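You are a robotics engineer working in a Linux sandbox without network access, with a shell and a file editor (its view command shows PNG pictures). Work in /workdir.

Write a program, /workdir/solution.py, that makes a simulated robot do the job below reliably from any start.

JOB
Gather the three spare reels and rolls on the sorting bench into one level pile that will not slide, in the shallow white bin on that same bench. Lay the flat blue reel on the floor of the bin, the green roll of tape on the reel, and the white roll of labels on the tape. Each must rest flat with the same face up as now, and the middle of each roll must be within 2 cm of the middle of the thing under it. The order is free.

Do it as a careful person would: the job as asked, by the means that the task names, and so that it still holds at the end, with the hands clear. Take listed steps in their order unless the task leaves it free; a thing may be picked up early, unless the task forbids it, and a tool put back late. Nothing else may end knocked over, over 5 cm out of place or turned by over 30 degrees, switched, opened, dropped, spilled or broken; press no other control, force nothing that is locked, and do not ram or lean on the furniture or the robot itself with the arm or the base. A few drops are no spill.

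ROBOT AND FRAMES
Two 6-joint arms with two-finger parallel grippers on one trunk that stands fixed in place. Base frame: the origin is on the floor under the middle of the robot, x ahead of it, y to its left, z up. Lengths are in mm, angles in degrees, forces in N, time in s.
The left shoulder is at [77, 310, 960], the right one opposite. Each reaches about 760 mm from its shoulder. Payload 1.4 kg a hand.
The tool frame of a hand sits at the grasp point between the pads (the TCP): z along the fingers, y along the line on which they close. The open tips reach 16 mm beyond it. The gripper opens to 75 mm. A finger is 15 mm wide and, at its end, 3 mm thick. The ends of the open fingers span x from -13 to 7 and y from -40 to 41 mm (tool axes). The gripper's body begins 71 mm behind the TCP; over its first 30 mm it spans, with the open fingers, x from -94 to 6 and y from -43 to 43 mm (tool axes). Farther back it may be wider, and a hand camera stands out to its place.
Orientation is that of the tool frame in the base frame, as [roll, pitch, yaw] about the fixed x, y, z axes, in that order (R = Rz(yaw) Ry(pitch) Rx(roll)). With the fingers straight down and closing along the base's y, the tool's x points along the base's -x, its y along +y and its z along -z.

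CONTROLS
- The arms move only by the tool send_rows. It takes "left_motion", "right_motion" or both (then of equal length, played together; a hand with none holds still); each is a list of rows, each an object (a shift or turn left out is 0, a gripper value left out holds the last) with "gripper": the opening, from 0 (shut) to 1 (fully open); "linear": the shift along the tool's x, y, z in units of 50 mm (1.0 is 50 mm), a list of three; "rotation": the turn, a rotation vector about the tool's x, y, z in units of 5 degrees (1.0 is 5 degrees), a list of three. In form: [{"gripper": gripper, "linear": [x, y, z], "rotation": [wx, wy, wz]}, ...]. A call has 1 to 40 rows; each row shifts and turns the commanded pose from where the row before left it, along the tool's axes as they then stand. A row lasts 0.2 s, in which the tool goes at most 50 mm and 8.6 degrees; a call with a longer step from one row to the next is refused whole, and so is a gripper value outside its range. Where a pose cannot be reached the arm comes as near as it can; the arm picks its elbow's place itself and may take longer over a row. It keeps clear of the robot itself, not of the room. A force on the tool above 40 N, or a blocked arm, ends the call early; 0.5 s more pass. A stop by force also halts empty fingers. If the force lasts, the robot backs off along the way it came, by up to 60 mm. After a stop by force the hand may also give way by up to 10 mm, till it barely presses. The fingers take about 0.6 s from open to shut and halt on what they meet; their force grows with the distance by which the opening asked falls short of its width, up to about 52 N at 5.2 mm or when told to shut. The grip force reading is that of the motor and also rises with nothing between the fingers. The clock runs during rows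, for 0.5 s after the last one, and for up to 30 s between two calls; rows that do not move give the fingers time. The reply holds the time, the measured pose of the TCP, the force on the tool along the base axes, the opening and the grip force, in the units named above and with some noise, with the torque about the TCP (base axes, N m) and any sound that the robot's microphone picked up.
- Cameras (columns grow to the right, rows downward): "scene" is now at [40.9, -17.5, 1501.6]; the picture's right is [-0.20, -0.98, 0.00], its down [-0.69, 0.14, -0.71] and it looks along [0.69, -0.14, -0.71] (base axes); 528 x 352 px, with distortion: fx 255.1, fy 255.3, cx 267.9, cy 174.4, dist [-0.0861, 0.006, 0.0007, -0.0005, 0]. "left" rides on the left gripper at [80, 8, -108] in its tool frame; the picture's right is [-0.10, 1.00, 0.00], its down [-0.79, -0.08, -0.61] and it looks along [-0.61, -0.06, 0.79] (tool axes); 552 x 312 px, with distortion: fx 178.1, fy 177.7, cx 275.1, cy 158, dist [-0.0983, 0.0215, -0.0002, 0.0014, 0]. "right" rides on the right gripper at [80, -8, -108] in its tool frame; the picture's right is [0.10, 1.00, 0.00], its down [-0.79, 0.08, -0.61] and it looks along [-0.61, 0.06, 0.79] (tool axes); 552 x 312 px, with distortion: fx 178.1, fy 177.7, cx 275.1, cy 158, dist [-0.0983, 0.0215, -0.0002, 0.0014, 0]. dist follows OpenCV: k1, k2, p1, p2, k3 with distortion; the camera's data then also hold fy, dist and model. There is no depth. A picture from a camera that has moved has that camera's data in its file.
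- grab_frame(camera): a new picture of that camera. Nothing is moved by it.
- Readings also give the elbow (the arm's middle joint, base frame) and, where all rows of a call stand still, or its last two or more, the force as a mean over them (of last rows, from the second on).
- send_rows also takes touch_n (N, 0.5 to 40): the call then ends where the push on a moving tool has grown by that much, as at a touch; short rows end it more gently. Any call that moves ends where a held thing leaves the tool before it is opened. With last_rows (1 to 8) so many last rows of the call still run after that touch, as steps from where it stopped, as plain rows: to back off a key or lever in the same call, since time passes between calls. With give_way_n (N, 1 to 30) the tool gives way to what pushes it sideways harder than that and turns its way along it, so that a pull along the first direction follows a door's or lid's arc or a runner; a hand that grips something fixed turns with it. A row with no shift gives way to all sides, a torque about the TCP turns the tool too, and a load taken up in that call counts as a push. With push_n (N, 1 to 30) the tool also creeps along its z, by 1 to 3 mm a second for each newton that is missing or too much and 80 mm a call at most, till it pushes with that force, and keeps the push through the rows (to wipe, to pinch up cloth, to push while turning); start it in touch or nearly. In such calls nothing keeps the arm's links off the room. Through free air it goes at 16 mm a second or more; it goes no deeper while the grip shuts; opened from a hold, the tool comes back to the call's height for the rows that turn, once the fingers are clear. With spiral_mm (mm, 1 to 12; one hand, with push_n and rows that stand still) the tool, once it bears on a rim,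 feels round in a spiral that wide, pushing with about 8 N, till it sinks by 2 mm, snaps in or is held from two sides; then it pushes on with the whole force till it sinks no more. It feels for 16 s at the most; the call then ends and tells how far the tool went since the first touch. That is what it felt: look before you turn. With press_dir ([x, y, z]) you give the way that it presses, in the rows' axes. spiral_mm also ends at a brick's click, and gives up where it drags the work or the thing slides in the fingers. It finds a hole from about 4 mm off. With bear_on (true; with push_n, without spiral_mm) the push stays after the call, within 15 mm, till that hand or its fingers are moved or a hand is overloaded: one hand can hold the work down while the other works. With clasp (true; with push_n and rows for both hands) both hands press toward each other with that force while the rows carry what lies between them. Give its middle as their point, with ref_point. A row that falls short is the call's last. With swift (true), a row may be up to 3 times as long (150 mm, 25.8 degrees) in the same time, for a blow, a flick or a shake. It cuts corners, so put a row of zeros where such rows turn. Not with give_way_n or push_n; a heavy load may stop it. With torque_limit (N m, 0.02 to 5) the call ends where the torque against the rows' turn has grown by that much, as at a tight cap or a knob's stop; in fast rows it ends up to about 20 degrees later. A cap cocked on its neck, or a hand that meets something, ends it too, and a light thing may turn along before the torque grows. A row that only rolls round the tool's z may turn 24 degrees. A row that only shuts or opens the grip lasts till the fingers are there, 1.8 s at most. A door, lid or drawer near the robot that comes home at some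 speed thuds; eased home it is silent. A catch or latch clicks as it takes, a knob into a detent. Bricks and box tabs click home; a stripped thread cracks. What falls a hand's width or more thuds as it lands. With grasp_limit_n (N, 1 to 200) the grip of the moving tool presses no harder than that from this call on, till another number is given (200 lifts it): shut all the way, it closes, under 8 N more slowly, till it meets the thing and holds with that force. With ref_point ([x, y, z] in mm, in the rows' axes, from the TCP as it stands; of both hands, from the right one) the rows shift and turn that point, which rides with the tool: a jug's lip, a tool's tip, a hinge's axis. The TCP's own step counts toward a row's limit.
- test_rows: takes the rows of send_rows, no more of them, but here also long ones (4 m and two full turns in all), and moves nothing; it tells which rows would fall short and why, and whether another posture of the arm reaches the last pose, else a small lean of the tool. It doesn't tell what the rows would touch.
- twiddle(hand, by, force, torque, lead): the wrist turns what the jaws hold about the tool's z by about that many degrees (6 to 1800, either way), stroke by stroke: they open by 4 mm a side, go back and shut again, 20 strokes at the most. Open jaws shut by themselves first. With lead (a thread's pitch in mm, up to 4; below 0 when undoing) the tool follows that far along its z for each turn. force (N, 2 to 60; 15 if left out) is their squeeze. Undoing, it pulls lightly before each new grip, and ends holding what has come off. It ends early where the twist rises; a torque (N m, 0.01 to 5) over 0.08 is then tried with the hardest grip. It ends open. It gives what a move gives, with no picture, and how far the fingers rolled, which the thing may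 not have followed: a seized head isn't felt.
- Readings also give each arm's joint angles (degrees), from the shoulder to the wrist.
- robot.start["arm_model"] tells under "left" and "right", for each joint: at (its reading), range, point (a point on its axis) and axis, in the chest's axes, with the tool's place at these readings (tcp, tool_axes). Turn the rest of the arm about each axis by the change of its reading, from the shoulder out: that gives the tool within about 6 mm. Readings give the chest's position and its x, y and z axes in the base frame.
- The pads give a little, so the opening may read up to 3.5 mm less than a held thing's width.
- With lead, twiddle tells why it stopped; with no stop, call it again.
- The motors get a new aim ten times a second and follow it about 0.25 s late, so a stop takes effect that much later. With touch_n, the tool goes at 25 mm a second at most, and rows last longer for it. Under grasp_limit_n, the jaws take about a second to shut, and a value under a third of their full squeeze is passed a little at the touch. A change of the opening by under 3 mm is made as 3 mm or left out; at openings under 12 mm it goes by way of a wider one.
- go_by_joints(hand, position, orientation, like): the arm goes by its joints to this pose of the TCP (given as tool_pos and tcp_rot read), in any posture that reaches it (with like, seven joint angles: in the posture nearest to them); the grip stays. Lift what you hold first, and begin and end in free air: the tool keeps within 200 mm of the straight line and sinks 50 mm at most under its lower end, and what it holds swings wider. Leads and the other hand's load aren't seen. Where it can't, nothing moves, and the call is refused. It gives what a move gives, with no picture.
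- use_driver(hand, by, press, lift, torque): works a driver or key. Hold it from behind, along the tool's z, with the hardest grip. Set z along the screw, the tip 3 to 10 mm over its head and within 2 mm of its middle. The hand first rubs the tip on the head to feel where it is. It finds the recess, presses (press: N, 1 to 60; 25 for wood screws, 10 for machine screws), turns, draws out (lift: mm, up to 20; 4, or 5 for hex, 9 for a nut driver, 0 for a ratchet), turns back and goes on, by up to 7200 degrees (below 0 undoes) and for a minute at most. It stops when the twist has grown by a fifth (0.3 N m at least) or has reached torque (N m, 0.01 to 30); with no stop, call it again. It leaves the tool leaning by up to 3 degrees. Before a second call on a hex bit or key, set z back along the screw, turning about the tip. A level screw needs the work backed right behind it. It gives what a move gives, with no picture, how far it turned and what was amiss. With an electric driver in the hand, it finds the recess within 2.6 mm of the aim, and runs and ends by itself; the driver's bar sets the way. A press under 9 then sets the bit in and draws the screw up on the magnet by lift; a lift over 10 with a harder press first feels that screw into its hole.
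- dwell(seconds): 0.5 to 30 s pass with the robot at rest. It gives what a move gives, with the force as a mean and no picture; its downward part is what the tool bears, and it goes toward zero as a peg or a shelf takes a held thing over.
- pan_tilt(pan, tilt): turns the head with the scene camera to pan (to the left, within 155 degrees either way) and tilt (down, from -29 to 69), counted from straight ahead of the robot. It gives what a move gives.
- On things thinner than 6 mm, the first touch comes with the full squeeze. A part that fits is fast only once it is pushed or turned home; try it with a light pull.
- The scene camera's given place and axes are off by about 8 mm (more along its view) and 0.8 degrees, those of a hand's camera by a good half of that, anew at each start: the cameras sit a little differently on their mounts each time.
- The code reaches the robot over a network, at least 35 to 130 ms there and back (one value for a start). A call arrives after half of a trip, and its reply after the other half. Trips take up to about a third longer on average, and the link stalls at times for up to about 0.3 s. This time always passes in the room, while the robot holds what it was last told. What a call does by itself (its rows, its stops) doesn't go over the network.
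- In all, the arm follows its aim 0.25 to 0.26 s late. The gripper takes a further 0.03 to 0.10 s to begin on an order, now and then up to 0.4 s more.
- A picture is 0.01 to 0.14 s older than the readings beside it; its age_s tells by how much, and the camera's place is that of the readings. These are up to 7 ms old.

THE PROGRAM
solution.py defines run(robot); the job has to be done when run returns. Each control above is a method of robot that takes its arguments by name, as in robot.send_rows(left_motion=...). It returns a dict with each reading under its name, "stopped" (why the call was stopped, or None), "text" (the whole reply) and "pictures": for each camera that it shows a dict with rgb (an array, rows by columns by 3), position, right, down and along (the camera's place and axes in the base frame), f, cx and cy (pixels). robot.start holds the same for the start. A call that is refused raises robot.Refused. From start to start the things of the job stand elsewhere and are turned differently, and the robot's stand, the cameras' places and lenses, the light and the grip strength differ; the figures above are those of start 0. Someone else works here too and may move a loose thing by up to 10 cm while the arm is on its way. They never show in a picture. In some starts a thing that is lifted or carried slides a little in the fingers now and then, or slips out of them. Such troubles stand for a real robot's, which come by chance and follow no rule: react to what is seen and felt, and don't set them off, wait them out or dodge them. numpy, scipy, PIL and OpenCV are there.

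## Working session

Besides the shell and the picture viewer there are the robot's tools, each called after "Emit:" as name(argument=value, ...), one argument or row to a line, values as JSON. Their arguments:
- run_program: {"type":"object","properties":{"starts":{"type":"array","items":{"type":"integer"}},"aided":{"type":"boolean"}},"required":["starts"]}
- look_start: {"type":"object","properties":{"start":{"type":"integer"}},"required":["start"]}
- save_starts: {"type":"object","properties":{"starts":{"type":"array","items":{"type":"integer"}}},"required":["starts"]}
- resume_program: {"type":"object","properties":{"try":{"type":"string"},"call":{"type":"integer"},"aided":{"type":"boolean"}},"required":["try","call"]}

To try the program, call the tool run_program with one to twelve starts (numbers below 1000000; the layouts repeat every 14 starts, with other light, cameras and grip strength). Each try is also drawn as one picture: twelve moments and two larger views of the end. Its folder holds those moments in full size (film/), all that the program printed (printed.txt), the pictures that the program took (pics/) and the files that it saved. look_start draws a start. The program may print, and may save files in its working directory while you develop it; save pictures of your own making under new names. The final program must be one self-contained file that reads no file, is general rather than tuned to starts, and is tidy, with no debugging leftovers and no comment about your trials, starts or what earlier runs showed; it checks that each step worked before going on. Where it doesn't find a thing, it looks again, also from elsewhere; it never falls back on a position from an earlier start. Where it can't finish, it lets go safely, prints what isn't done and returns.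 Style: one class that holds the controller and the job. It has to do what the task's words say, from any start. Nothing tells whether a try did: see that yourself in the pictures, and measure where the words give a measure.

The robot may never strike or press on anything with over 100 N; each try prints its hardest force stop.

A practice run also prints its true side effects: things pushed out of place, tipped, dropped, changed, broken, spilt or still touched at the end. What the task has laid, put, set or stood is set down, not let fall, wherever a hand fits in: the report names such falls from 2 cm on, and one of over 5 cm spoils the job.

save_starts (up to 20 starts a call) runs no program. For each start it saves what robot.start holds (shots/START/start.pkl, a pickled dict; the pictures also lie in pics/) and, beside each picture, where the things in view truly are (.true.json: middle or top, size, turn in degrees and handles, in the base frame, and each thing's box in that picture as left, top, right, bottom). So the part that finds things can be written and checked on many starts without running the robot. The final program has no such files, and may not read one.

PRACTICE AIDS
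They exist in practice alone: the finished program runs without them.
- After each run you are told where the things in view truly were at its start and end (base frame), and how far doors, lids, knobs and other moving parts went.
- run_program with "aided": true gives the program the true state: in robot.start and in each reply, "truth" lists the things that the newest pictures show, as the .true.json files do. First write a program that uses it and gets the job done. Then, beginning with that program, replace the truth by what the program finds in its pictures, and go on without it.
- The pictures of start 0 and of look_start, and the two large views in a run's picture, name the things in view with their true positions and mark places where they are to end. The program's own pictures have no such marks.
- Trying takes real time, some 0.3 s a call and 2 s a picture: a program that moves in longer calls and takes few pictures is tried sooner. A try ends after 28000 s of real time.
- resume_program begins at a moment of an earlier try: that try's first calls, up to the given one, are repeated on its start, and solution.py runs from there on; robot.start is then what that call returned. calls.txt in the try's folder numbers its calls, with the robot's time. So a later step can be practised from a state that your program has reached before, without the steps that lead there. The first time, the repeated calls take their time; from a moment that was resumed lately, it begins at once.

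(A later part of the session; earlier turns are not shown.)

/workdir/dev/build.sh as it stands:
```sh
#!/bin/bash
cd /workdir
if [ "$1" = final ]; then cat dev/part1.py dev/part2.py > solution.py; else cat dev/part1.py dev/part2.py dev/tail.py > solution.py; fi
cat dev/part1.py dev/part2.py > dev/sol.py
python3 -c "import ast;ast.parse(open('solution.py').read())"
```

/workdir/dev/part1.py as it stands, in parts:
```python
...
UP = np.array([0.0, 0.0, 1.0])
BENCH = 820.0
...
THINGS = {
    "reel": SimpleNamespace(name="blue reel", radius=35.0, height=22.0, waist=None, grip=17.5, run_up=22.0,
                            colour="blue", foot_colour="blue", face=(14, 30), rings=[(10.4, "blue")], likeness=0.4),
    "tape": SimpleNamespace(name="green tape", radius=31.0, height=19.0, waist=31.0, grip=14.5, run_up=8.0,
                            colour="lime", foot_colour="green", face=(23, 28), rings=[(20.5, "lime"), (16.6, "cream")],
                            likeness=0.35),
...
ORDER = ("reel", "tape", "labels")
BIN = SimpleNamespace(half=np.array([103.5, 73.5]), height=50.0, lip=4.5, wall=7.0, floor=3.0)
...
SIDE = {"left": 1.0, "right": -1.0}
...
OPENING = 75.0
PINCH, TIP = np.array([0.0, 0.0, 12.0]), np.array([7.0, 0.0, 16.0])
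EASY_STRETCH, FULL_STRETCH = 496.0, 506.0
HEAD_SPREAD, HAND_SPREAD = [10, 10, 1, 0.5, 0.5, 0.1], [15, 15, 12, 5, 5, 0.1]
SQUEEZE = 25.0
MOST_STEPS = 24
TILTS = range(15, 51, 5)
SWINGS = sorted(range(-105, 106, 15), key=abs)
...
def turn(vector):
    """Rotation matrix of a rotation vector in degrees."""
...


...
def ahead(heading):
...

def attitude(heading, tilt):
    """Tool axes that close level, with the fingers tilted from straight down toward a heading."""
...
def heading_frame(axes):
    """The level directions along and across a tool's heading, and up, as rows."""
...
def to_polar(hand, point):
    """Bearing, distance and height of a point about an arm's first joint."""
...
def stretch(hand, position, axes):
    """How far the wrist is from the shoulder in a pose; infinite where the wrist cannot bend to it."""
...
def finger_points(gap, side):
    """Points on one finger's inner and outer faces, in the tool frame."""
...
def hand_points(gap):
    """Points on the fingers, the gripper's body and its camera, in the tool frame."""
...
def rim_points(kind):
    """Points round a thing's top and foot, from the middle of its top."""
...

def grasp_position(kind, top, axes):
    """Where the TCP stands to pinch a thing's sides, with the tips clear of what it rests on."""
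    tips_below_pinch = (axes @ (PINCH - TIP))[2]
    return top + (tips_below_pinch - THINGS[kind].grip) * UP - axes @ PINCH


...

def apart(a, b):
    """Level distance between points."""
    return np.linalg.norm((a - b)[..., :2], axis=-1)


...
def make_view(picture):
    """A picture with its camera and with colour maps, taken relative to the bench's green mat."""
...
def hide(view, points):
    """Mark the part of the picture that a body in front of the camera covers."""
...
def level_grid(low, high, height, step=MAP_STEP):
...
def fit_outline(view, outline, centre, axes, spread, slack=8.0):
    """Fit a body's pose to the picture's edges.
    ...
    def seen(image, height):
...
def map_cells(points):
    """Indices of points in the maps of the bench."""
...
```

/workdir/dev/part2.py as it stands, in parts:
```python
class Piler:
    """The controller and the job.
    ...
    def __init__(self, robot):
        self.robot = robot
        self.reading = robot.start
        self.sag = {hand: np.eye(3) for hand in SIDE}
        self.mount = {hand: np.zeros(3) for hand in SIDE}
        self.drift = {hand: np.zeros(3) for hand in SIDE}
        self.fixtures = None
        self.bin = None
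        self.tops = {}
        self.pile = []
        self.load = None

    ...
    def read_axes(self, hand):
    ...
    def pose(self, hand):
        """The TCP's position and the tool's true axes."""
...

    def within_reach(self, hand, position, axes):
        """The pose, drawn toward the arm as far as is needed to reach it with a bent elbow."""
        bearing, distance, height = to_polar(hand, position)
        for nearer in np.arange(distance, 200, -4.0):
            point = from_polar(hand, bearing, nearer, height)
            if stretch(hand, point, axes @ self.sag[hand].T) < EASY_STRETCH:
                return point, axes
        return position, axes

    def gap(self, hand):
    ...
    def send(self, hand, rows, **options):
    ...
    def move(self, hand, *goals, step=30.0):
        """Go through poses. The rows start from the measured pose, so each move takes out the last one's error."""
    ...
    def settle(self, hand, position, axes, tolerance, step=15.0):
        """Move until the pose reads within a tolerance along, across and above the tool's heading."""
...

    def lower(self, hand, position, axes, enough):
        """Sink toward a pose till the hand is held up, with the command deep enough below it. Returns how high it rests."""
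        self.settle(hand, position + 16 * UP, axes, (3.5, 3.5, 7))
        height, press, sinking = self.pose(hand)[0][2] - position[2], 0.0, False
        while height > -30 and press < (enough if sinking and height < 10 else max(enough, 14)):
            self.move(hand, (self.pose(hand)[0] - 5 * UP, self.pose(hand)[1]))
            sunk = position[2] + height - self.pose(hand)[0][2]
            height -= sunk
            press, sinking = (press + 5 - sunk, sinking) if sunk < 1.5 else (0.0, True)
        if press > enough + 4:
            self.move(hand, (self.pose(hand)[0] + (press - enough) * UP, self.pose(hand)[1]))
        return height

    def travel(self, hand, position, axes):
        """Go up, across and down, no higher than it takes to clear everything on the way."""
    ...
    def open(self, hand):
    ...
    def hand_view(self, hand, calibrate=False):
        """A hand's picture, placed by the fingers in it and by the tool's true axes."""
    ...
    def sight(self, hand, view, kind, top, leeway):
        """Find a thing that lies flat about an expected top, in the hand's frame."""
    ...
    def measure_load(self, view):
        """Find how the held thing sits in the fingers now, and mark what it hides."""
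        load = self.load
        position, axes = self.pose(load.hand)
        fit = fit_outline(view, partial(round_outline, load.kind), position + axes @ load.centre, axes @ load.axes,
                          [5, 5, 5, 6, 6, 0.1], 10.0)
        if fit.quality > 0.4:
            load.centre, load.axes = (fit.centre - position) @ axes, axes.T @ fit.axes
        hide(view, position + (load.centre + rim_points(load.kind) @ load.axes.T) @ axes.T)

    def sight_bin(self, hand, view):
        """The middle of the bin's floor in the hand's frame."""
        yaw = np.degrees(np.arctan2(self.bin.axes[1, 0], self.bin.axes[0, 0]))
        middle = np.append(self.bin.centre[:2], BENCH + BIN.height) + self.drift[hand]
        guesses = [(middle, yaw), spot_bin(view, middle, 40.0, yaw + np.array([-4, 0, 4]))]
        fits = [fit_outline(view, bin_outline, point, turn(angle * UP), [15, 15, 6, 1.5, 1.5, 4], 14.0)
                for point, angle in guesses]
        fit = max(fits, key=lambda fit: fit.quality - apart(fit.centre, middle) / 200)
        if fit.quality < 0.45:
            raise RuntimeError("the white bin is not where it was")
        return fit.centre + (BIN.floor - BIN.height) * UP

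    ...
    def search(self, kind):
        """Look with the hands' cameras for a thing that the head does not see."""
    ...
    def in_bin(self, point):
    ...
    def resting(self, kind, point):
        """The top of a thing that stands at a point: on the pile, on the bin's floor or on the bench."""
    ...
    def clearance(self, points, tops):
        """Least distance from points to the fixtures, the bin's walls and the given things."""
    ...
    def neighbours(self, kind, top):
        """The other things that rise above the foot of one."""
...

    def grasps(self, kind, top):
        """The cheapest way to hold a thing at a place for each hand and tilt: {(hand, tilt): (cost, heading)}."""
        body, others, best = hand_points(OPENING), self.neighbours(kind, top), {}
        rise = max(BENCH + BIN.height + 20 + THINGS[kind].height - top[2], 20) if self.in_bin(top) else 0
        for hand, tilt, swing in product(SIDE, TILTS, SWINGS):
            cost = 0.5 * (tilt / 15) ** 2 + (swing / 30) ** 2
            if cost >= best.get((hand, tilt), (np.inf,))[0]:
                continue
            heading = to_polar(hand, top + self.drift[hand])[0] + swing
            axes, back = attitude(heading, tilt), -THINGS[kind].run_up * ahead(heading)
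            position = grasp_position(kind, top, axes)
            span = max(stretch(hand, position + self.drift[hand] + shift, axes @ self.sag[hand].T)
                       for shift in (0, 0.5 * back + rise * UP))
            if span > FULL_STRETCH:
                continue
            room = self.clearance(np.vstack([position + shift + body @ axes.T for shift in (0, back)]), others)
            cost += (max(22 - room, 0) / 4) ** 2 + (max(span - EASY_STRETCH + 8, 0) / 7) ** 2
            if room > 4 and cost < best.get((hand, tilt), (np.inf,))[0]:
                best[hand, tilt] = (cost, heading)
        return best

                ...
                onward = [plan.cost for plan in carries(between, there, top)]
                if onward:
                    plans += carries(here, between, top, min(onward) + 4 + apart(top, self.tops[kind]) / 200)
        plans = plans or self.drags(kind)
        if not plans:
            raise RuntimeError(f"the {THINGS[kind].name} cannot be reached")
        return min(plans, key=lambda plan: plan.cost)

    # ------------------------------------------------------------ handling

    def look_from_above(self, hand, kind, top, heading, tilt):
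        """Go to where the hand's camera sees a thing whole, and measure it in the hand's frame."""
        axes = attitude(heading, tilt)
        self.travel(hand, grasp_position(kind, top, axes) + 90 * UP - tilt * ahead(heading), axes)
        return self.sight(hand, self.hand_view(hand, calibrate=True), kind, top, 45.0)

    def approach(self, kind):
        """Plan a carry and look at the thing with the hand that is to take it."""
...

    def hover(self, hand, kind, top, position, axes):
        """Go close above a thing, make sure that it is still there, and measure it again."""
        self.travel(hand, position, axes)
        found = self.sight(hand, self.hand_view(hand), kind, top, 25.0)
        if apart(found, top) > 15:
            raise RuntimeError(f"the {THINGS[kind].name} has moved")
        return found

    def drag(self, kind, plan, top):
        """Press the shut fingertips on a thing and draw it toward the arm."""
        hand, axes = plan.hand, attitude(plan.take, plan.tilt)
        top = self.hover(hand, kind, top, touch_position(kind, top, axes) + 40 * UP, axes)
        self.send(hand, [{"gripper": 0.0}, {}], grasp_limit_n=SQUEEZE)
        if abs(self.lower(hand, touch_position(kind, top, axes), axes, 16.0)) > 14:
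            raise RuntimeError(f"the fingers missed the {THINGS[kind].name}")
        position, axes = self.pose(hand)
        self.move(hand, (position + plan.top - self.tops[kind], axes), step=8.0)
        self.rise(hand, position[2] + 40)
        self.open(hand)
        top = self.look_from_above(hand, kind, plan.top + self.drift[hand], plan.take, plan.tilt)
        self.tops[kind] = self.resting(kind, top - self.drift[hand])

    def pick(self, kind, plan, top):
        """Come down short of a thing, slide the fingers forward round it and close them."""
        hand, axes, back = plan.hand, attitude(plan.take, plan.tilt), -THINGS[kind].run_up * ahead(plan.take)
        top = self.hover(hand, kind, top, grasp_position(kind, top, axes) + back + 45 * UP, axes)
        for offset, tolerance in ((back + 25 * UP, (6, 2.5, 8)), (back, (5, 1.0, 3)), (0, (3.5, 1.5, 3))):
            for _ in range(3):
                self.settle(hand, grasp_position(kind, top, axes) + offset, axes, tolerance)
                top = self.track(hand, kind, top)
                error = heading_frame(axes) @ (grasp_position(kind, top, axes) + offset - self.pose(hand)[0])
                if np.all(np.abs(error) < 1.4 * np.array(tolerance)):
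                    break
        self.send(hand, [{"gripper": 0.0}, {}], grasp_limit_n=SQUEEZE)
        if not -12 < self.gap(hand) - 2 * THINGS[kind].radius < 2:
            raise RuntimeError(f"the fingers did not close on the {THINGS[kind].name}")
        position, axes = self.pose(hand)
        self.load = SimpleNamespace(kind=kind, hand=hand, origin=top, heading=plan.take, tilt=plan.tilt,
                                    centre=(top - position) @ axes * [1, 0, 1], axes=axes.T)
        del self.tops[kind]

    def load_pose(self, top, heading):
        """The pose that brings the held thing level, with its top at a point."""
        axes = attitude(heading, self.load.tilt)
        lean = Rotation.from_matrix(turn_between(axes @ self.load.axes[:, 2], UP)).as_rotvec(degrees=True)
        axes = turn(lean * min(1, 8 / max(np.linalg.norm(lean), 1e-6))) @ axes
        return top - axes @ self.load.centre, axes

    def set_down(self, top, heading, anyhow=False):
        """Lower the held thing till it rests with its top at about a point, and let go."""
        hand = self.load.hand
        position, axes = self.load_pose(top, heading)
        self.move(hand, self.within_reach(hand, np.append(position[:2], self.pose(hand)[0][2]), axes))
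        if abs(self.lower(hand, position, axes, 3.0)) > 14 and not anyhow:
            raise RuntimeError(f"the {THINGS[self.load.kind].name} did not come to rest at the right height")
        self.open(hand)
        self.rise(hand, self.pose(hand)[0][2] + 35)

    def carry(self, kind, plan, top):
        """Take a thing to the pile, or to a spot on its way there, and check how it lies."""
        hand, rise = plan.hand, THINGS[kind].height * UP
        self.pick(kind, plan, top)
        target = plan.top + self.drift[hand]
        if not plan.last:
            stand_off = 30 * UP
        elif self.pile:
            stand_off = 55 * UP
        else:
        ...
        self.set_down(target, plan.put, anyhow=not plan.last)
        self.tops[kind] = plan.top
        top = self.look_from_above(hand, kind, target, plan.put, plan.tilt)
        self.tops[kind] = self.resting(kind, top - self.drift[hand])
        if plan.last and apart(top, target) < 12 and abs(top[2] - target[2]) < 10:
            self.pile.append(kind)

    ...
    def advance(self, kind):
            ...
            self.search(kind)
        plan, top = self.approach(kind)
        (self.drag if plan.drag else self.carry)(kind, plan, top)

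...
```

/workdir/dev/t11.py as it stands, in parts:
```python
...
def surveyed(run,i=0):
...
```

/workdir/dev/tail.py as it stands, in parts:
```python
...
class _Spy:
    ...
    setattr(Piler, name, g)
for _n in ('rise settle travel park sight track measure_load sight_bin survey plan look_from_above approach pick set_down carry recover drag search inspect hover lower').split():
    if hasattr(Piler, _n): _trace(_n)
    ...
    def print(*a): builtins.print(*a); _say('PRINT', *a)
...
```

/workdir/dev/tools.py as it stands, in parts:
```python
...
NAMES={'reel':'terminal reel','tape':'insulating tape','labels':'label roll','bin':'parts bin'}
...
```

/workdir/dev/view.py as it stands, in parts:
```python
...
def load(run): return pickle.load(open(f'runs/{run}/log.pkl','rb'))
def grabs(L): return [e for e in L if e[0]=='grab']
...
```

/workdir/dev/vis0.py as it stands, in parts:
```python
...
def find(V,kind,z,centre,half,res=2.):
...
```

```bash
cd /workdir && sed -n '400,414p;620,633p' runs/009_start13/trace.txt | cut -c1-330; grep -h -B2 -A1 "measure_load" runs/00[6789]*/trace.txt | python3 -c "
import sys,re
L=sys.stdin.read().split('--\n')
for b in L:
    m=re.search(r'fit (\w+) (q\S+) .*moved (\[.*?\]) n (\[.*?\])',b); p=[l for l in b.split('\n') if 'PIC' in l]
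    if m and p:
        t=re.search(m.group(1)+r'\[.*?\] (t\d+)',p[0]); print(m.group(1),m.group(2),m.group(3),m.group(4),t and t.group(1),end=' | ')
"
```

```text
      #139 PIC 27 right reel[474. 170. 831.] t0 tape[513. -31. 829.] t0 labels[ 661. -332.  842.] t0 bin[646. -60. 845.] t0
      fit reel q0.67 [478.6 175.1 844.9] moved [0.7 1.3 0.6] n [-0.5  0.2] doubt [0.9 0.9 0.4 0.4]
      => [478.6 175.1 844.9]
    #140 t214.9 r 2 rows -> [472.4 168.7 841.3] F [-3.8 -4.3 -0.4] gap 69.1 24.7 
  travel right [595.1 -62.8 918.3] R(h8 t39.8 r0.5)
    rise right 913.3
      #141 t216.6 r 5 rows -> [462.9 154.5 892.7] F [ 2.1  3.3 -1.8] gap 69.1 25.2 
      #142 t219.5 r 3 rows -> [467.1 159.7 918.5] F [-8.6 -9.8 -3.2] gap 23.3 0.1 stopped in row 3 (right hand): the held thing left the tool; the commanded pose is now the measured one 0.0]
chest axes: [[1.0, 0.0, 0.0], [0.0, 1.0, 0.0], [0.0, 0.0, 1.0]]
head pan, tilt: [0.1, 52.0]
stopped in row 3 (right hand): the held thing left the tool; the commanded pose is now the measured one
      !! RuntimeError('the blue reel slipped out of the fingers')
    !! RuntimeError('the blue reel slipped out of the fingers')
  !! RuntimeError('the blue reel slipped out of the fingers')
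PRINT Trouble: the blue reel slipped out of the fingers.
      #211 PIC 41 right reel[434. 184. 831.] t0 tape[513. -31. 829.] t0 labels[ 661. -332.  842.] t0 bin[646. -60. 845.] t0
      fit reel q0.80 [435.2 188.4 845.2] moved [0.1 0.2 0.2] n [-0.2 -1. ] doubt [0.5 0.6 0.3 0.4]
      => [435.2 188.4 845.1]
    #212 t345.2 r 2 rows -> [430.9 180.5 842.3] F [-4.4 -5.4  1.5] gap 68.9 24.5 
  travel right [594.5 -62.3 918.6] R(h8 t38.9 r0.0)
    rise right 906.3
      #213 t347.3 r 5 rows -> [430.4 179.3 888.6] F [ 0.4 -0.4  1.7] gap 49.3 0.0 stopped in row 5 (right hand): the held thing left the tool; the commanded pose is now the measured one 0.0]
chest axes: [[1.0, 0.0, 0.0], [0.0, 1.0, 0.0], [0.0, 0.0, 1.0]]
head pan, tilt: [0.1, 52.0]
stopped in row 5 (right hand): the held thing left the tool; the commanded pose is now the measured one
      !! RuntimeError('the blue reel slipped out of the fingers')
    !! RuntimeError('the blue reel slipped out of the fingers')
  !! RuntimeError('the blue reel slipped out of the fingers')
PRINT Trouble: the blue reel slipped out of the fingers.
reel q0.79 [ 1.  -0.7 -1.8] [0.2 0.7] t0 | reel q0.58 [-0.3 -0.1 -6.5] [-3.6 -3.5] t4 | tape q0.53 [ 0.3  4.2 -4.4] [9.8 0.6] t2 | labels q0.72 [-0.8 -0.9 -0. ] [-0.5  0. ] t1 | reel q0.76 [ 2.5 -0.7 -0.6] [-2.4  1.2] t3 | tape q0.79 [ 0.4 -0.  -0.5] [-0.9  0.3] t3 | labels q0.88 [-0.5 -0.4  0.2] [-0.5  0.4] t2 | reel q0.67 [ 0.3 -0.8  0.5] [-1.6 -0.5] t1 | tape q0.82 [ 1.5  0.1 -0.3] [-1.7 -0.5] t1 | labels q0.91 [-0.8 -0.3 -0.2] [-1.   0.5] t1 | reel q0.89 [ 0.6 -0.2 -0.6] [-1.3  1.6] t3 | tape q0.85 [ 1.5 -1.5 -0. ] [-1.5  0.3] t3 | labels q0.81 [-1.5 -0.2 -2.4] [-2.9 -0.5] t3 | reel q0.91 [ 1.5 -0.9 -1.2] [0.3 0.4] t1 | reel q0.79 [-1.1  1.4  0.8] [-2.2 -1.4] t3 | tape q0.75 [ 0.3 -0.3  0.1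] [-1.   0.1] t1 | labels q0.84 [-1.4  0.7 -3.1] [-3.4  0. ] t3 | reel q0.73 [ 1.4 -0.6 -0.2] [-2.   2.4] t2 | tape q0.86 [ 0.9 -0.4 -0.4] [-0.8  0.1] t1 | reel q0.83 [ 1.5 -1.  -4. ] [-0.3 -0.1] t1 | reel q0.74 [ 2.7 -0.1 -0.5] [-0.9 -1.9] t0 | tape q0.79 [-0.2  0.6 -0.4] [-1.  -1.4] t2 | labels q0.79 [-0.4 -0.8  0.2] [-0.7 -1. ] t1 | reel q0.70 [-0.4 -0.9  0.3] [1.3 1.3] t1 | reel q0.78 [0.1 1.6 0.2] [-1.8 -2.4] t2 | tape q0.86 [0.1 0.5 0.1] [ 0.1 -1. ] t2 | labels q0.82 [-3.5 -1.9  0.1] [-1.4 -0.5] t1 | reel q0.72 [ 1.7 -1.  -1.1] [-2.  1.] t2 | tape q0.86 [ 1.  -0.4 -0.3] [-1.7  0.7] t1 | labels q0.82 [-1.5 -0.8  0.7] [-0.7  0.2] t3 | reel q0.87 [ 0.3 -0.6 -0.4] [ 0.7 -0.2] t1 | reel q0.90 [ 2.2 -0.1 -0.8] [-0.9 -0.8] t1 | tape q0.75 [0.6 0.6 0.4] [-0.5 -0.2] t3 | tape q0.86 [ 0.4  0.3 -0.1] [-0.3  0. ] t2 | tape q0.82 [ 0.5  0.2 -0. ] [ 0.6 -0.3] t3 | labels q0.69 [0.2 0.9 0.4] [-1.6  1.1] t1 | reel q0.73 [ 0.6 -0.4 -0.3] [-0.9 -0. ] t2 | tape q0.85 [ 0.9  0.4 -0.4] [0.1 0.2] t0 | labels q0.79 [-1.7 -1.1  0.2] [-1.4  0.6] t3 | reel q0.73 [ 1.4 -0.3 -0.6] [-3.4  0.6] t5 | tape q0.86 [ 0.7 -0.6  0.3] [-1.   0.7] t2 | labels q0.75 [-0.9  0.   0.4] [-1.1 -0.3] t1 | reel q0.90 [0.5 0.3 0.2] [-1.3  0.6] t1 | reel q0.45 [-3.  -0.1  4.2] [-6.9 -4.2] t1 | reel q0.79 [-0.5 -0.5  0.2] [-0.9  2.5] t4 | tape q0.73 [-0.  -0.5 -0.2] [-0.6  0.3] t1 | labels q0.82 [-1.2 -0.7  0.3] [-0.8  0.7] t1 | 
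```

```bash
cd /workdir && cat > dev/picks.py <<'E'
"""picks.py glob : where the TCP stood, relative to the thing, at each closing"""
import re,sys,glob,numpy as np
arr=lambda s:np.array(s.split(),float)
for f in sorted(sum((glob.glob(f'/workdir/runs/{g}/trace.txt') for g in sys.argv[1:]),[])):
    L=open(f).read().split('\n'); out=[]
    for i,l in enumerate(L):
        m=re.match(r'\s*pick (\w+) .*hand=(\w+) tilt=(\d+) take=(\S+)',l)
        if not m: continue
        j=i+1
        while j<len(L) and L[j].startswith('    '): j+=1
        c=re.search(r'-> \[(.*?)\].*gap (\S+)',L[j-1]); t=re.search(r'=> \[(.*?)\]',L[j-2])
        if not(c and t): continue
        k=j
        while k<len(L) and L[k].startswith(' '): k+=1
        slip='SLIP' if any('slipped' in x for x in L[j:k]) else ''
        h=np.radians(float(m.group(4))); d=arr(t.group(1))-arr(c.group(1))
        out.append('%s %s t%s %+.0f %+.0f %+.0f g%.0f %s'%(m.group(1)[0],m.group(2)[0],m.group(3),d[0]*np.cos(h)+d[1]*np.sin(h),-d[0]*np.sin(h)+d[1]*np.cos(h),d[2],float(c.group(2)),slip))
    print(f.split('/')[-2],' | '.join(out))
E
python3 dev/picks.py '00[6789]*'
```

```text
006_start0 r l t15 +6 -3 +3 g69  | r r t35 +8 -2 -0 g68  | t r t40 +7 -1 +1 g61  | l r t40 +7 +0 +10 g59 
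006_start10 r l t15 -1 -1 +2 g69  | t l t15 +3 -1 -2 g60  | l r t30 +7 +0 +13 g59 
006_start3 r r t20 +2 -1 +2 g68  | t r t25 -0 +2 -0 g60  | l r t30 +9 -2 +11 g59 
006_start5 r l t25 +5 +1 -2 g69  | t l t25 +8 -0 -0 g61  | l r t15 +5 -1 +12 g59 
007_start1 
007_start2 
007_start4 r l t20 +3 -1 -2 g69  | r r t25 +7 -0 -2 g69  | t l t35 +5 -1 -3 g60  | l r t30 +4 -0 +9 g58 
007_start6 r l t30 +5 +1 +1 g69  | t l t35 +6 +2 -3 g61 
007_start7 r l t30 +6 +1 +0 g68  | r r t30 +4 -2 +1 g69  | t r t20 +7 -2 +0 g61  | l r t20 +5 +0 +10 g59 
008_start1 
008_start2 r l t20 +5 +1 +1 g69  | r r t25 +6 +1 -2 g69  | t r t30 +7 -1 +1 g61  | l r t30 +4 -0 +3 g59 
008_start6 r l t30 +5 -2 +2 g69  | t l t30 +3 +1 -2 g61  | l r t25 +8 +3 +5 g59 
008_start8 
008_start9 r l t15 +2 +0 +1 g69  | r r t30 +9 +0 -0 g69  | t r t15 +4 +0 +1 g60  | t r t15 +4 +1 -3 g59  | t r t20 +3 +1 -1 g59  | l r t15 +2 +1 +2 g59 
009_start1 
009_start11 r l t35 +6 +1 +3 g69  | t r t15 +4 +1 -1 g60  | l r t35 +5 -1 +2 g58 
009_start12 r l t30 +6 -1 -2 g69  | r l t30 +7 +0 +3 g68  | t l t35 +8 +1 -2 g61  | l r t15 +1 -0 +2 g59 
009_start13 r l t15 +4 -2 +2 g68  | r r t40 +9 -0 +4 g69  | r r t40 +9 +1 +3 g69  | r r t40 +3 +1 -1 g69 
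009_start8 r l t30 +6 -1 +3 g69  | t l t30 +3 -1 -4 g60  | l r t20 +6 -2 +2 g59 
```

```bash
cd /workdir && cat > dev/sags.py <<'E'
import re,sys,glob,numpy as np
arr=lambda s:np.array(s.split(),float)
for f in sorted(sum((glob.glob(f'/workdir/runs/{g}/trace.txt') for g in sys.argv[1:]),[])):
    L=open(f).read().split('\n'); seen=set(); out=[]
    for i,l in enumerate(L):
        m=re.match(r'\s*look_from_above (\w+) (\w+) \[.*?\] (\S+) (\d+)',l)
        if not m or m.group(1) in seen: continue
        B='\n'.join(L[i:i+16]); n=re.search(r'near \w+ q(\S+) \[.*?\] n \[(.*?)\].*\n\s*=> \[(.*?)\]',B); t=re.search(m.group(2)+r'\[(.*?)\] t',B[B.find('PIC'):])
        if not(n and t): continue
        seen.add(m.group(1)); h=np.radians(float(m.group(3))); u=np.array([np.cos(h),np.sin(h)]); d=arr(n.group(3))-arr(t.group(1))-[0,0,dict(reel=11,tape=9.5,labels=22.5)[m.group(2)]]
        out.append('%s t%s pitch %+.1f radial %+.0f z %+.0f'%(m.group(1)[0],m.group(4),arr(n.group(2))@u,d[:2]@u,d[2]))
    print(f.split('/')[-2],' | '.join(out))
E
python3 dev/sags.py '00[6789]*'
```

```text
006_start0 
006_start10 
006_start3 
006_start5 
007_start1 
007_start2 
007_start4 
007_start6 
007_start7 
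008_start1 
008_start2 
008_start6 
008_start8 
008_start9 
009_start1 l t50 pitch +4.6 radial +10 z -11
009_start11 l t35 pitch -0.6 radial +2 z +0 | r t15 pitch +0.8 radial -5 z -0
009_start12 l t30 pitch -0.6 radial -1 z -3 | r t15 pitch -2.3 radial +2 z +3
009_start13 l t25 pitch +4.8 radial +2 z -10 | r t50 pitch +0.6 radial +6 z +4
009_start8 l t30 pitch +2.9 radial +2 z -7 | r t20 pitch +0.3 radial +1 z -0
```

```bash
cd /workdir && cat dev/t15.py | head -30; cat > dev/t18.py <<'E'
from tools import *; from sol import *
import glob,sys
for run in sorted(sum((glob.glob(f'/workdir/runs/{g}') for g in sys.argv[1:]),[])):
    run=run.split('/')[-1]; L=load(run); G={e[5]:e for e in grabs(L)}
    for e in L:
        if e[0]=='fit' and len(e)>5 and list(e[5][2])==[5,5,5,6,6,.1] and e[3].quality<.72:
            g=G[e[1]]; V=make_view(g[2]['pictures'][g[1]]); hand=g[1]
            p=Piler(SimpleNamespace(start=g[3])); 
            as_read=p.read_axes(hand); pos=np.array(g[3][hand+'_tool_pos']); ax=e[4]['axes'].T@V.axes@as_read
            V.origin,V.axes=e[4]['origin'],e[4]['axes']
            for s in (1,-1): hide(V,pos+finger_points(p.gap(hand),s)@ax.T)
            c,a,sp,sl=e[5]; out=[]
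            u=heading_frame(ax)[0]
            for d,slack in ((0*u,10),(0*u,4),(4*UP,4),(-4*UP,4),(-8*UP,4),(6*u,4),(-6*u,4)):
                o=fit_outline(V,partial(round_outline,e[2]),c+d,a,sp,slack); out.append('%.2f %s%s'%(o.quality,np.round(o.centre-c).astype(int),np.round(np.degrees(o.axes[:2,2])).astype(int)))
            print(run,e[1],e[2],'t%d'%g[4][NAMES[e[2]]]['tilt'],' | '.join(out))
E
cd dev && python3 t18.py '00[6789]*'
```

```text
"""re-run every sight of the logs with find_near"""
from tools import *; from sol import *
import glob,sys,time,sol
def sights(run):
    L=load(run); G={e[5]:e for e in grabs(L)}; load_fit={}
    for e in L:
        if e[0]!='fit': continue
        _,pic,what,o,cam,(centre,axes,spread,slack)=e[:6]
        if list(spread)==[5,5,5,6,6,0.1]: load_fit[pic]=(what,o)
        if list(spread)==[10,10,10,5,5,0.1]:
            g=G[pic]; hand=g[1]; V=make_view(g[2]['pictures'][hand]); rd=g[3]
            R=Rotation.from_euler('xyz',rd[hand+'_tcp_rot'],degrees=True).as_matrix(); P=np.array(rd[hand+'_tool_pos'])
            for s in (1,-1): hide(V,P+finger_points(rd[hand+'_finger_gap'],s)@R.T)
            V.origin,V.axes=cam['origin'],cam['axes']
            if pic in load_fit: k,lo=load_fit[pic]; hide(V,lo.centre+rim_points(k)@lo.axes.T)
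            old=max([f[3] for f in L if f[0]=='fit' and f[1]==pic and f[2]==what and f[5][2][0]>=10],key=lambda f:f.quality)
            yield pic,what,V,centre,old,g[4].get(NAMES[what]),pic in load_fit
if __name__=='__main__':
  Q=[];TT=[]
  for d in sorted(glob.glob('runs/00[6-8]*/log.pkl')):
    run=d.split('/')[1]; seen=set()
    for pic,kind,V,centre,old,tr,loaded in sights(run):
        key=(kind,tuple(np.round(centre/8)),tuple(np.round(V.origin/15)))
        if key in seen: continue
        seen.add(key)
        t=time.time(); f=find_near(V,kind,centre,45.0); TT.append(time.time()-t)
        tilt=angle_between(f.axes[:,2],UP); Q.append((f.quality,old.quality))
        if np.linalg.norm(f.centre-old.centre)>2.5 or f.quality<.62 or tilt>6: print(run,pic,kind,'L' if loaded else ' ','new q%.2f t%.1f'%(f.quality,tilt),f.centre,'old q%.2f t%.1f'%(old.quality,angle_between(old.axes[:,2],UP)),old.centre,'true',tr and tr['centre'])
  print(len(Q),np.mean(Q,0).round(3).tolist(),np.mean(TT))Traceback (most recent call last):
  File "/workdir/dev/t18.py", line 4, in <module>
    run=run.split('/')[-1]; L=load(run); G={e[5]:e for e in grabs(L)}
                              ~~~~^^^^^
  File "/workdir/dev/view.py", line 2, in load
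    def load(run): return pickle.load(open(f'runs/{run}/log.pkl','rb'))
                                      ~~~~^^^^^^^^^^^^^^^^^^^^^^^^^^^^
FileNotFoundError: [Errno 2] No such file or directory: 'runs/006_start0/log.pkl'
```

```bash
cd /workdir && python3 dev/t18.py '00[6789]*'
```

```text
006_start0 19 reel t4 0.58 [ 0  0 -7][-4 -3] | 0.18 [-2 -4  1][  9 -11] | 0.18 [-1 -3  2][12 -7] | 0.58 [ 0  0 -7][-3 -4] | 0.61 [ 0  0 -7][-3 -3] | 0.06 [7 1 3][ 3 -1] | 0.34 [-12   1   2][-5 -2]
006_start0 26 tape t2 0.56 [ 1  3 -4][11  0] | 0.45 [ 1 -1  0][-1 -1] | 0.45 [ 0 -1  1][-2 -1] | 0.32 [ 1  6 -6][7 0] | 0.46 [ 1  1 -6][8 0] | 0.45 [ 3  0 -1][0 0] | 0.45 [-3 -1  3][-3 -1]
006_start3 8 reel t1 0.67 [ 0 -1  1][-2  0] | 0.67 [ 0 -1  1][-2  0] | 0.67 [ 0 -1  1][-2  0] | 0.67 [ 0 -1  0][-2 -1] | 0.26 [ -2  -1 -16][-4 -1] | 0.67 [ 0 -1  0][-2  0] | 0.67 [ 0 -1  1][-2 -1]
008_start2 9 reel t1 0.70 [ 0 -1  0][1 1] | 0.70 [ 0 -1  0][1 1] | 0.70 [-1 -1  0][1 1] | 0.71 [ 0 -1  0][1 1] | 0.28 [ -2   1 -13][-6  4] | 0.70 [ 0 -1  0][1 1] | 0.67 [-1  0  1][2 1]
008_start6 7 reel t2 0.72 [ 2 -1 -1][-2  1] | 0.70 [ 2 -1 -1][-2  1] | 0.72 [ 1 -1 -1][-2  1] | 0.73 [ 2 -1 -1][-2  1] | 0.07 [-1 -4 -7][-4  2] | 0.73 [ 2 -1 -1][-2  1] | 0.70 [ 1 -1 -1][-2  1]
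008_start9 42 labels t1 0.69 [0 1 0][-2  1] | 0.69 [0 1 0][-2  1] | 0.69 [0 1 0][-2  1] | 0.69 [0 1 0][-2  1] | 0.23 [-1 -1 -5][ 3 -2] | 0.61 [ 7  4 -5][-4  2] | 0.59 [-4 -1  4][0 0]
009_start13 49 reel t1 0.45 [-3  0  4][-7 -4] | 0.45 [ 4  2 -2][-1 -3] | 0.45 [ 4  2 -2][-1 -3] | 0.45 [ 4  2 -2][-1 -2] | 0.07 [-1  1 -9][ 1 -1] | 0.42 [ 6  1 -3][-1 -2] | 0.44 [ 3  2 -2][-1 -3]
```

```bash
cd /workdir && cp dev/part1.py dev/part1_v2.py && cp dev/part2.py dev/part2_v2.py && python3 - <<'E'
import re
p=open('dev/part1.py').read()
def rep(s,a,b):
    assert s.count(a)==1,(s.count(a),a); return s.replace(a,b)
p=rep(p,'''PINCH, TIP = np.array([0.0, 0.0, 12.0]), np.array([7.0, 0.0, 16.0])
''','''PINCH, TIP, CAMERA_EDGE = np.array([[0.0, 0.0, 12.0], [7.0, 0.0, 16.0], [90.0, 0.0, -100.0]])
''')
p=rep(p,'TILTS = range(15, 51, 5)','TILTS = range(15, 56, 5)')
a=p.index('def grasp_position'); b=p.index('def apart')
p=p[:a]+'''def grasp_position(kind, top, axes, short=0.0):
    """Where the TCP stands to pinch a thing's sides, with the tips and the camera clear of what it rests on."""
    thing = THINGS[kind]
    depth = min(thing.grip, thing.height - 10 + (axes @ (CAMERA_EDGE - TIP))[2])
    return top + ((axes @ (PINCH - TIP))[2] - depth) * UP - axes @ PINCH - short * heading_frame(axes)[0]


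'''+p[b:]
open('dev/part1.py','w').write(p)

p=open('dev/part2.py').read()
p=rep(p,'''        self.bin = None
''','''        self.bin = None
        self.site = np.zeros(3)
''')
p=rep(p,'''        if fit.quality > 0.4:
            load.centre''','''        if fit.quality > 0.6:
            load.centre''')
p=rep(p,'''"""The middle of the bin's floor in the hand's frame."""''','''"""The pile's site on the bin's floor, in the hand's frame."""''')
p=rep(p,'return fit.centre + (BIN.floor - BIN.height) * UP','return fit.centre + self.site + (BIN.floor - BIN.height) * UP')
a=p.index('    def grasps'); b=p.index('    # ------------------------------------------------------------ handling')
p=p[:a]+'''    def grasps(self, kind, top, run_up=0.0):
        """The cheapest way to hold a thing at a place for each hand and tilt: {(hand, tilt): (cost, heading)}."""
        body, others, best = hand_points(OPENING), self.neighbours(kind, top), {}
        rise = max(BENCH + BIN.height + 20 + THINGS[kind].height - top[2], 20) if self.in_bin(top) else 0
        for hand, tilt, swing in product(SIDE, TILTS, SWINGS):
            cost = 0.5 * (tilt / 15) ** 2 + (swing / 30) ** 2
            if cost >= best.get((hand, tilt), (np.inf,))[0]:
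                continue
            heading = to_polar(hand, top + self.drift[hand])[0] + swing
            axes = attitude(heading, tilt)
            position = grasp_position(kind, top, axes)
            span = max(self.stretch(hand, position + self.drift[hand] + shift, axes)
                       for shift in (0, rise * (UP - ahead(heading) / 6)))
            if span > FULL_STRETCH:
                continue
            room = self.clearance(np.vstack([position - back * ahead(heading) + body @ axes.T for back in (0, run_up)]), others)
            cost += strain(room, span)
            if room > 4 and cost < best.get((hand, tilt), (np.inf,))[0]:
                best[hand, tilt] = (cost, heading)
        return best

    def choose_site(self):
        """Choose where on the bin's floor the pile is to stand, so that the hands get there with every thing."""
        def cost(site):
            tops = self.bin.centre * [1, 1, 0] + site + np.outer(BENCH + BIN.floor + np.cumsum(heights), UP)
            return np.linalg.norm(site) / 8 + sum(least(self.grasps(kind, top)) for kind, top in zip(ORDER, tops))

        heights = [THINGS[kind].height for kind in ORDER]
        self.site = np.zeros(3)
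        if cost(self.site) > 20:
            self.site = min((self.bin.axes @ [x, y, 0] for x in (0, -35, 35) for y in (0, -14, 14)), key=cost)

    def goal(self, kind):
        """Where a thing's top is to be in the pile."""
        return self.resting(kind, self.tops[self.pile[-1]] if self.pile else self.bin.centre + self.site)

    def free_spots(self, kind):
        """Places on the bench, between the arms, where a thing can be put down for a while."""
        grid = level_grid((360, -240), (620, 260), BENCH + THINGS[kind].height, 40.0).reshape(-1, 3)
        return [top for top in grid if self.fixtures.edge[map_cells(top)] > 70 and not self.in_bin(top)
                and self.clearance(top + rim_points(kind), self.neighbours(kind, top)) > 30]

    def draws(self, kind):
        """Ways to pinch a far thing short of its middle and draw it over the bench to where it can be lifted."""
        top, plans = self.tops[kind], []
        others, body = self.neighbours(kind, top), hand_points(OPENING)
        for hand, swing, length in product(SIDE, SWINGS[:5], (45, 65, 90)):
            heading = to_polar(hand, top + self.drift[hand])[0] + swing
            track = np.linspace(0, -length, 6)[:, None, None] * ahead(heading)
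            end, ways = top + track[-1, 0], []
            if self.fixtures.edge[map_cells(end)] < 50 or self.clearance(np.vstack(top + track + rim_points(kind)), others) < 5:
                continue
            for tilt, short in product(TILTS[-3:], range(4, 21, 4)):
                axes = attitude(heading, tilt)
                position = grasp_position(kind, top, axes, short)
                span = self.stretch(hand, position + self.drift[hand], axes)
                room = self.clearance(np.vstack(position + track + body @ axes.T), others)
                if span < FULL_STRETCH + 5 and room > 4:
                    ways.append(((swing / 30) ** 2 + (short / 6) ** 2 + strain(room, span), tilt, short))
            if ways:
                cost, tilt, short = min(ways)
                plans.append(SimpleNamespace(cost=cost + least(self.grasps(kind, end, THINGS[kind].run_up)), hand=hand,
                                             tilt=tilt, take=heading, short=short, top=end))
        return plans

    def plan(self, kind):
        """The next move of a thing: straight to the pile, or first to a spot from where it gets there more easily."""
        def carries(source, target, top, further=0.0):
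            return [SimpleNamespace(cost=source[key][0] + target[key][0] + further, hand=key[0], tilt=key[1],
                                    take=source[key][1], short=0, put=target[key][1], top=top, last=not further)
                    for key in source if key in target]

        run_up = THINGS[kind].run_up
        here, there = self.grasps(kind, self.tops[kind], run_up), self.grasps(kind, self.goal(kind))
        plans = carries(here, there, self.goal(kind))
        if here and min((plan.cost for plan in plans), default=np.inf) > 12:
            for top in self.free_spots(kind):
                between = self.grasps(kind, top, run_up)
                onward = [plan.cost for plan in carries(between, there, top)]
                if onward:
                    plans += carries(here, between, top, min(onward) + 4 + apart(top, self.tops[kind]) / 200)
        if there and not plans:
            plans = self.draws(kind)
        if not plans:
            raise RuntimeError(f"the {THINGS[kind].name} cannot be brought to its place")
        return min(plans, key=lambda plan: plan.cost)

'''+p[b:]
p=rep(p,'''    def within_reach(self, hand, position, axes):''','''    def stretch(self, hand, position, axes):
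        return stretch(hand, position, axes @ self.sag[hand].T)

    def within_reach(self, hand, position, axes):''')
p=rep(p,'if stretch(hand, point, axes @ self.sag[hand].T) < EASY_STRETCH','if self.stretch(hand, point, axes) < EASY_STRETCH')
a=p.index('    def hover'); b=p.index('    def load_pose')
p=p[:a]+'''    def pick(self, kind, plan, top):
        """Come down short of a thing, slide the fingers forward round it and close them."""
        def aim(offset):
            return grasp_position(kind, top, axes, plan.short) + offset

        hand, axes = plan.hand, attitude(plan.take, plan.tilt)
        back = -max(THINGS[kind].run_up - plan.short, 0) * ahead(plan.take)
        self.travel(hand, aim(back + 45 * UP), axes)
        sighted, top = top, self.sight(hand, self.hand_view(hand), kind, top, 25.0)
        if apart(sighted, top) > 15:
            raise RuntimeError(f"the {THINGS[kind].name} has moved")
        for offset, tolerance in ((back + 25 * UP, (6, 2.5, 8)), (back, (5, 1.0, 3)), (0, (3.5, 1.5, 3))):
            for _ in range(3):
                self.settle(hand, aim(offset), axes, tolerance)
                top = self.track(hand, kind, top)
                if np.all(np.abs(heading_frame(axes) @ (aim(offset) - self.pose(hand)[0])) < 1.4 * np.array(tolerance)):
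                    break
        self.send(hand, [{"gripper": 0.0}, {}], grasp_limit_n=SQUEEZE)
        if not -12 < self.gap(hand) - 2 * THINGS[kind].radius < 2:
            raise RuntimeError(f"the fingers did not close on the {THINGS[kind].name}")
        position, axes = self.pose(hand)
        self.load = SimpleNamespace(kind=kind, hand=hand, origin=top, heading=plan.take, tilt=plan.tilt,
                                    centre=(top - position) @ axes * [1, 0, 1], axes=axes.T)

    def draw(self, kind, plan, top):
        """Slide a far thing toward the arm."""
        self.pick(kind, plan, top)
        position, axes = self.pose(plan.hand)
        shift = plan.top - self.tops.pop(kind)
        self.move(plan.hand, (position + shift + 2 * UP, axes), step=10.0)
        self.let_go()
        self.inspect(kind, plan, top + shift, plan.take)

'''+p[b:]
p=rep(p,'''        axes = turn(lean * min(1, 8 / max(np.linalg.norm(lean), 1e-6))) @ axes
        return top - axes @ self.load.centre, axes
''','''        for limit in (8, 4, 0):
            righted = turn(lean * min(1, limit / max(np.linalg.norm(lean), 1e-6))) @ axes
            position = top - righted @ self.load.centre
            if self.stretch(self.load.hand, position, righted) < FULL_STRETCH:
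                break
        return position, righted
''')
p=rep(p,'''"""The pose that brings the held thing level, with its top at a point."""''','''"""The pose that brings the held thing's top to a point, as level as the arm's reach allows."""''')
p=rep(p,'''        self.open(hand)
        self.rise(hand, self.pose(hand)[0][2] + 35)
''','''        self.let_go()

    def let_go(self):
        hand = self.load.hand
        self.open(hand)
        self.rise(hand, self.pose(hand)[0][2] + 35)

    def inspect(self, kind, plan, expected, heading):
        """Measure where a thing has come to lie."""
        top = self.look_from_above(plan.hand, kind, expected, heading, plan.tilt, plan.top)
        self.tops[kind] = self.resting(kind, top - self.drift[plan.hand])
        return top
''')
p=rep(p,'''        top = self.look_from_above(plan.hand, kind, expected, heading, plan.tilt, plan.top)
''','''        self.tops[kind] = plan.top
        top = self.look_from_above(plan.hand, kind, expected, heading, plan.tilt)
''')
p=rep(p,'''        self.tops[kind] = plan.top
        top = self.look_from_above(hand, kind, target, plan.put, plan.tilt)
        self.tops[kind] = self.resting(kind, top - self.drift[hand])
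''','''        top = self.inspect(kind, plan, target, plan.put)
''')
p=rep(p,'''        self.pick(kind, plan, top)
        target = plan.top''','''        self.pick(kind, plan, top)
        del self.tops[kind]
        target = plan.top''')
p=rep(p,'''        plan, top = self.approach(kind)
        (self.drag if plan.drag else self.carry)(kind, plan, top)''','''        if not self.pile:
            self.choose_site()
        plan, top = self.approach(kind)
        (self.draw if plan.short else self.carry)(kind, plan, top)''')
p=rep(p,'''    def lower(self, hand, position, axes, enough):
        """Sink toward a pose till the hand is held up, with the command deep enough below it. Returns how high it rests."""''','''    def lower(self, hand, position, axes, enough=3.0):
        """Sink toward a pose till the hand is held up, with the command deep enough below it. Returns how high it rests."""''')
p=rep(p,'self.lower(hand, position, axes, 3.0)','self.lower(hand, position, axes)')
open('dev/part2.py','w').write(p)
p=open('dev/part1.py').read()
p=rep(p,'''def apart(a, b):''','''def strain(room, span):
    """The cost of a pose that leaves little room round the hand or stretches the arm far."""
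    return (max(22 - room, 0) / 4) ** 2 + (max(span - EASY_STRETCH + 8, 0) / 7) ** 2


def least(grasps):
    return min((cost for cost, _ in grasps.values()), default=100.0)


def apart(a, b):''')
open('dev/part1.py','w').write(p)
t=open('dev/tail.py').read().replace('recover drag search','recover draw choose_site search'); open('dev/tail.py','w').write(t)
E
dev/build.sh; cat > dev/t8.py <<'E'
from t11 import *
for run in sys.argv[1:]:
    t=time.time(); p,V=surveyed(run); p.choose_site(); print(run,'survey %.1f'%(time.time()-t),p.bin.centre,'site',p.site)
    for kind in ORDER:
        for _ in range(4):
            t=time.time(); pl=p.plan(kind); print('  ',kind,p.tops[kind][:2],' '.join(f'{k}={np.round(v,0) if not isinstance(v,(str,bool)) else v}' for k,v in vars(pl).items()),'%.1fs'%(time.time()-t))
            p.tops[kind]=pl.top
            if not pl.short and pl.last: break
        p.pile.append(kind)
E
python3 dev/t8.py 009_start1 009_start13 006_start0 008_start2 009_start12 008_start9
```

```text
009_start1 survey 0.9 [508.  -34.9 871.3] site [0. 0. 0.]
   reel [746.7 203.1] cost=25.0 hand=left tilt=55 take=-8.0 short=0 put=-82.0 top=[508. -35. 845.] last=True 0.4s
   tape [483.7 188.5] cost=4.0 hand=left tilt=30 take=-15.0 short=0 put=-37.0 top=[508. -35. 864.] last=True 0.0s
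   labels [ 629.8 -301.9] cost=5.0 hand=right tilt=30 take=-0.0 short=0 put=31.0 top=[508. -35. 909.] last=True 0.0s
009_start13 survey 1.7 [655.4 -69.8 875.1] site [0. 0. 0.]
   reel [568.5 189.7] cost=22.0 hand=left tilt=15 take=-12.0 short=0 put=-17.0 top=[520. 160. 842.] last=False 0.3s
   reel [520. 160.] cost=16.0 hand=right tilt=45 take=45.0 short=0 put=6.0 top=[655. -70. 845.] last=True 0.3s
   tape [524.9 -42.2] cost=9.0 hand=right tilt=45 take=29.0 short=0 put=21.0 top=[655. -70. 864.] last=True 0.0s
   labels [ 681.3 -347. ] cost=12.0 hand=right tilt=50 take=-34.0 short=0 put=21.0 top=[655. -70. 909.] last=True 0.4s
006_start0 survey 0.8 [636.7 -88.4 876.4] site [0. 0. 0.]
   reel [604.4 245.6] cost=18.0 hand=left tilt=25 take=9.0 short=0 put=-18.0 top=[480. 160. 842.] last=False 0.4s
   reel [480. 160.] cost=8.0 hand=right tilt=40 take=48.0 short=0 put=5.0 top=[637. -88. 845.] last=True 0.0s
   tape [416.6 -11.2] cost=7.0 hand=right tilt=40 take=39.0 short=0 put=20.0 top=[637. -88. 864.] last=True 0.0s
   labels [ 615.4 -272.8] cost=9.0 hand=right tilt=40 take=3.0 short=0 put=20.0 top=[637. -88. 909.] last=True 0.0s
008_start2 survey 0.8 [ 540.4 -118.6  877.4] site [0. 0. 0.]
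   reel [603.9 177.6] cost=11.0 hand=left tilt=25 take=-13.0 short=0 put=-30.0 top=[440.  80. 842.] last=False 0.5s
   reel [440.  80.] cost=3.0 hand=right tilt=20 take=45.0 short=0 put=51.0 top=[ 540. -119.  845.] last=True 0.0s
   tape [373.8 205.4] cost=6.0 hand=right tilt=35 take=58.0 short=0 put=51.0 top=[ 540. -119.  864.] last=True 0.0s
   labels [ 636. -285.] cost=4.0 hand=right tilt=30 take=1.0 short=0 put=21.0 top=[ 540. -119.  909.] last=True 0.0s
009_start12 survey 0.8 [479.8 -67.2 873.7] site [0. 0. 0.]
   reel [636.2 174.3] cost=7.0 hand=left tilt=35 take=-12.0 short=0 put=-11.0 top=[480. -67. 845.] last=True 0.0s
   tape [419.9 195.7] cost=4.0 hand=left tilt=30 take=-16.0 short=0 put=-41.0 top=[480. -67. 864.] last=True 0.0s
   labels [ 391.7 -330.3] cost=1.0 hand=right tilt=15 take=-5.0 short=0 put=29.0 top=[480. -67. 909.] last=True 0.0s
008_start9 survey 0.8 [ 539.4 -156.2  876.2] site [0. 0. 0.]
   reel [544.5 130.9] cost=12.0 hand=left tilt=15 take=-19.0 short=0 put=-23.0 top=[480. 120. 842.] last=False 0.2s
   reel [480. 120.] cost=7.0 hand=right tilt=30 take=45.0 short=0 put=17.0 top=[ 539. -156.  845.] last=True 0.0s
   tape [502.4  14.4] cost=5.0 hand=right tilt=25 take=5.0 short=0 put=17.0 top=[ 539. -156.  864.] last=True 0.0s
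   labels [ 397.3 -162.3] cost=2.0 hand=right tilt=20 take=22.0 short=0 put=17.0 top=[ 539. -156.  909.] last=True 0.0s
```

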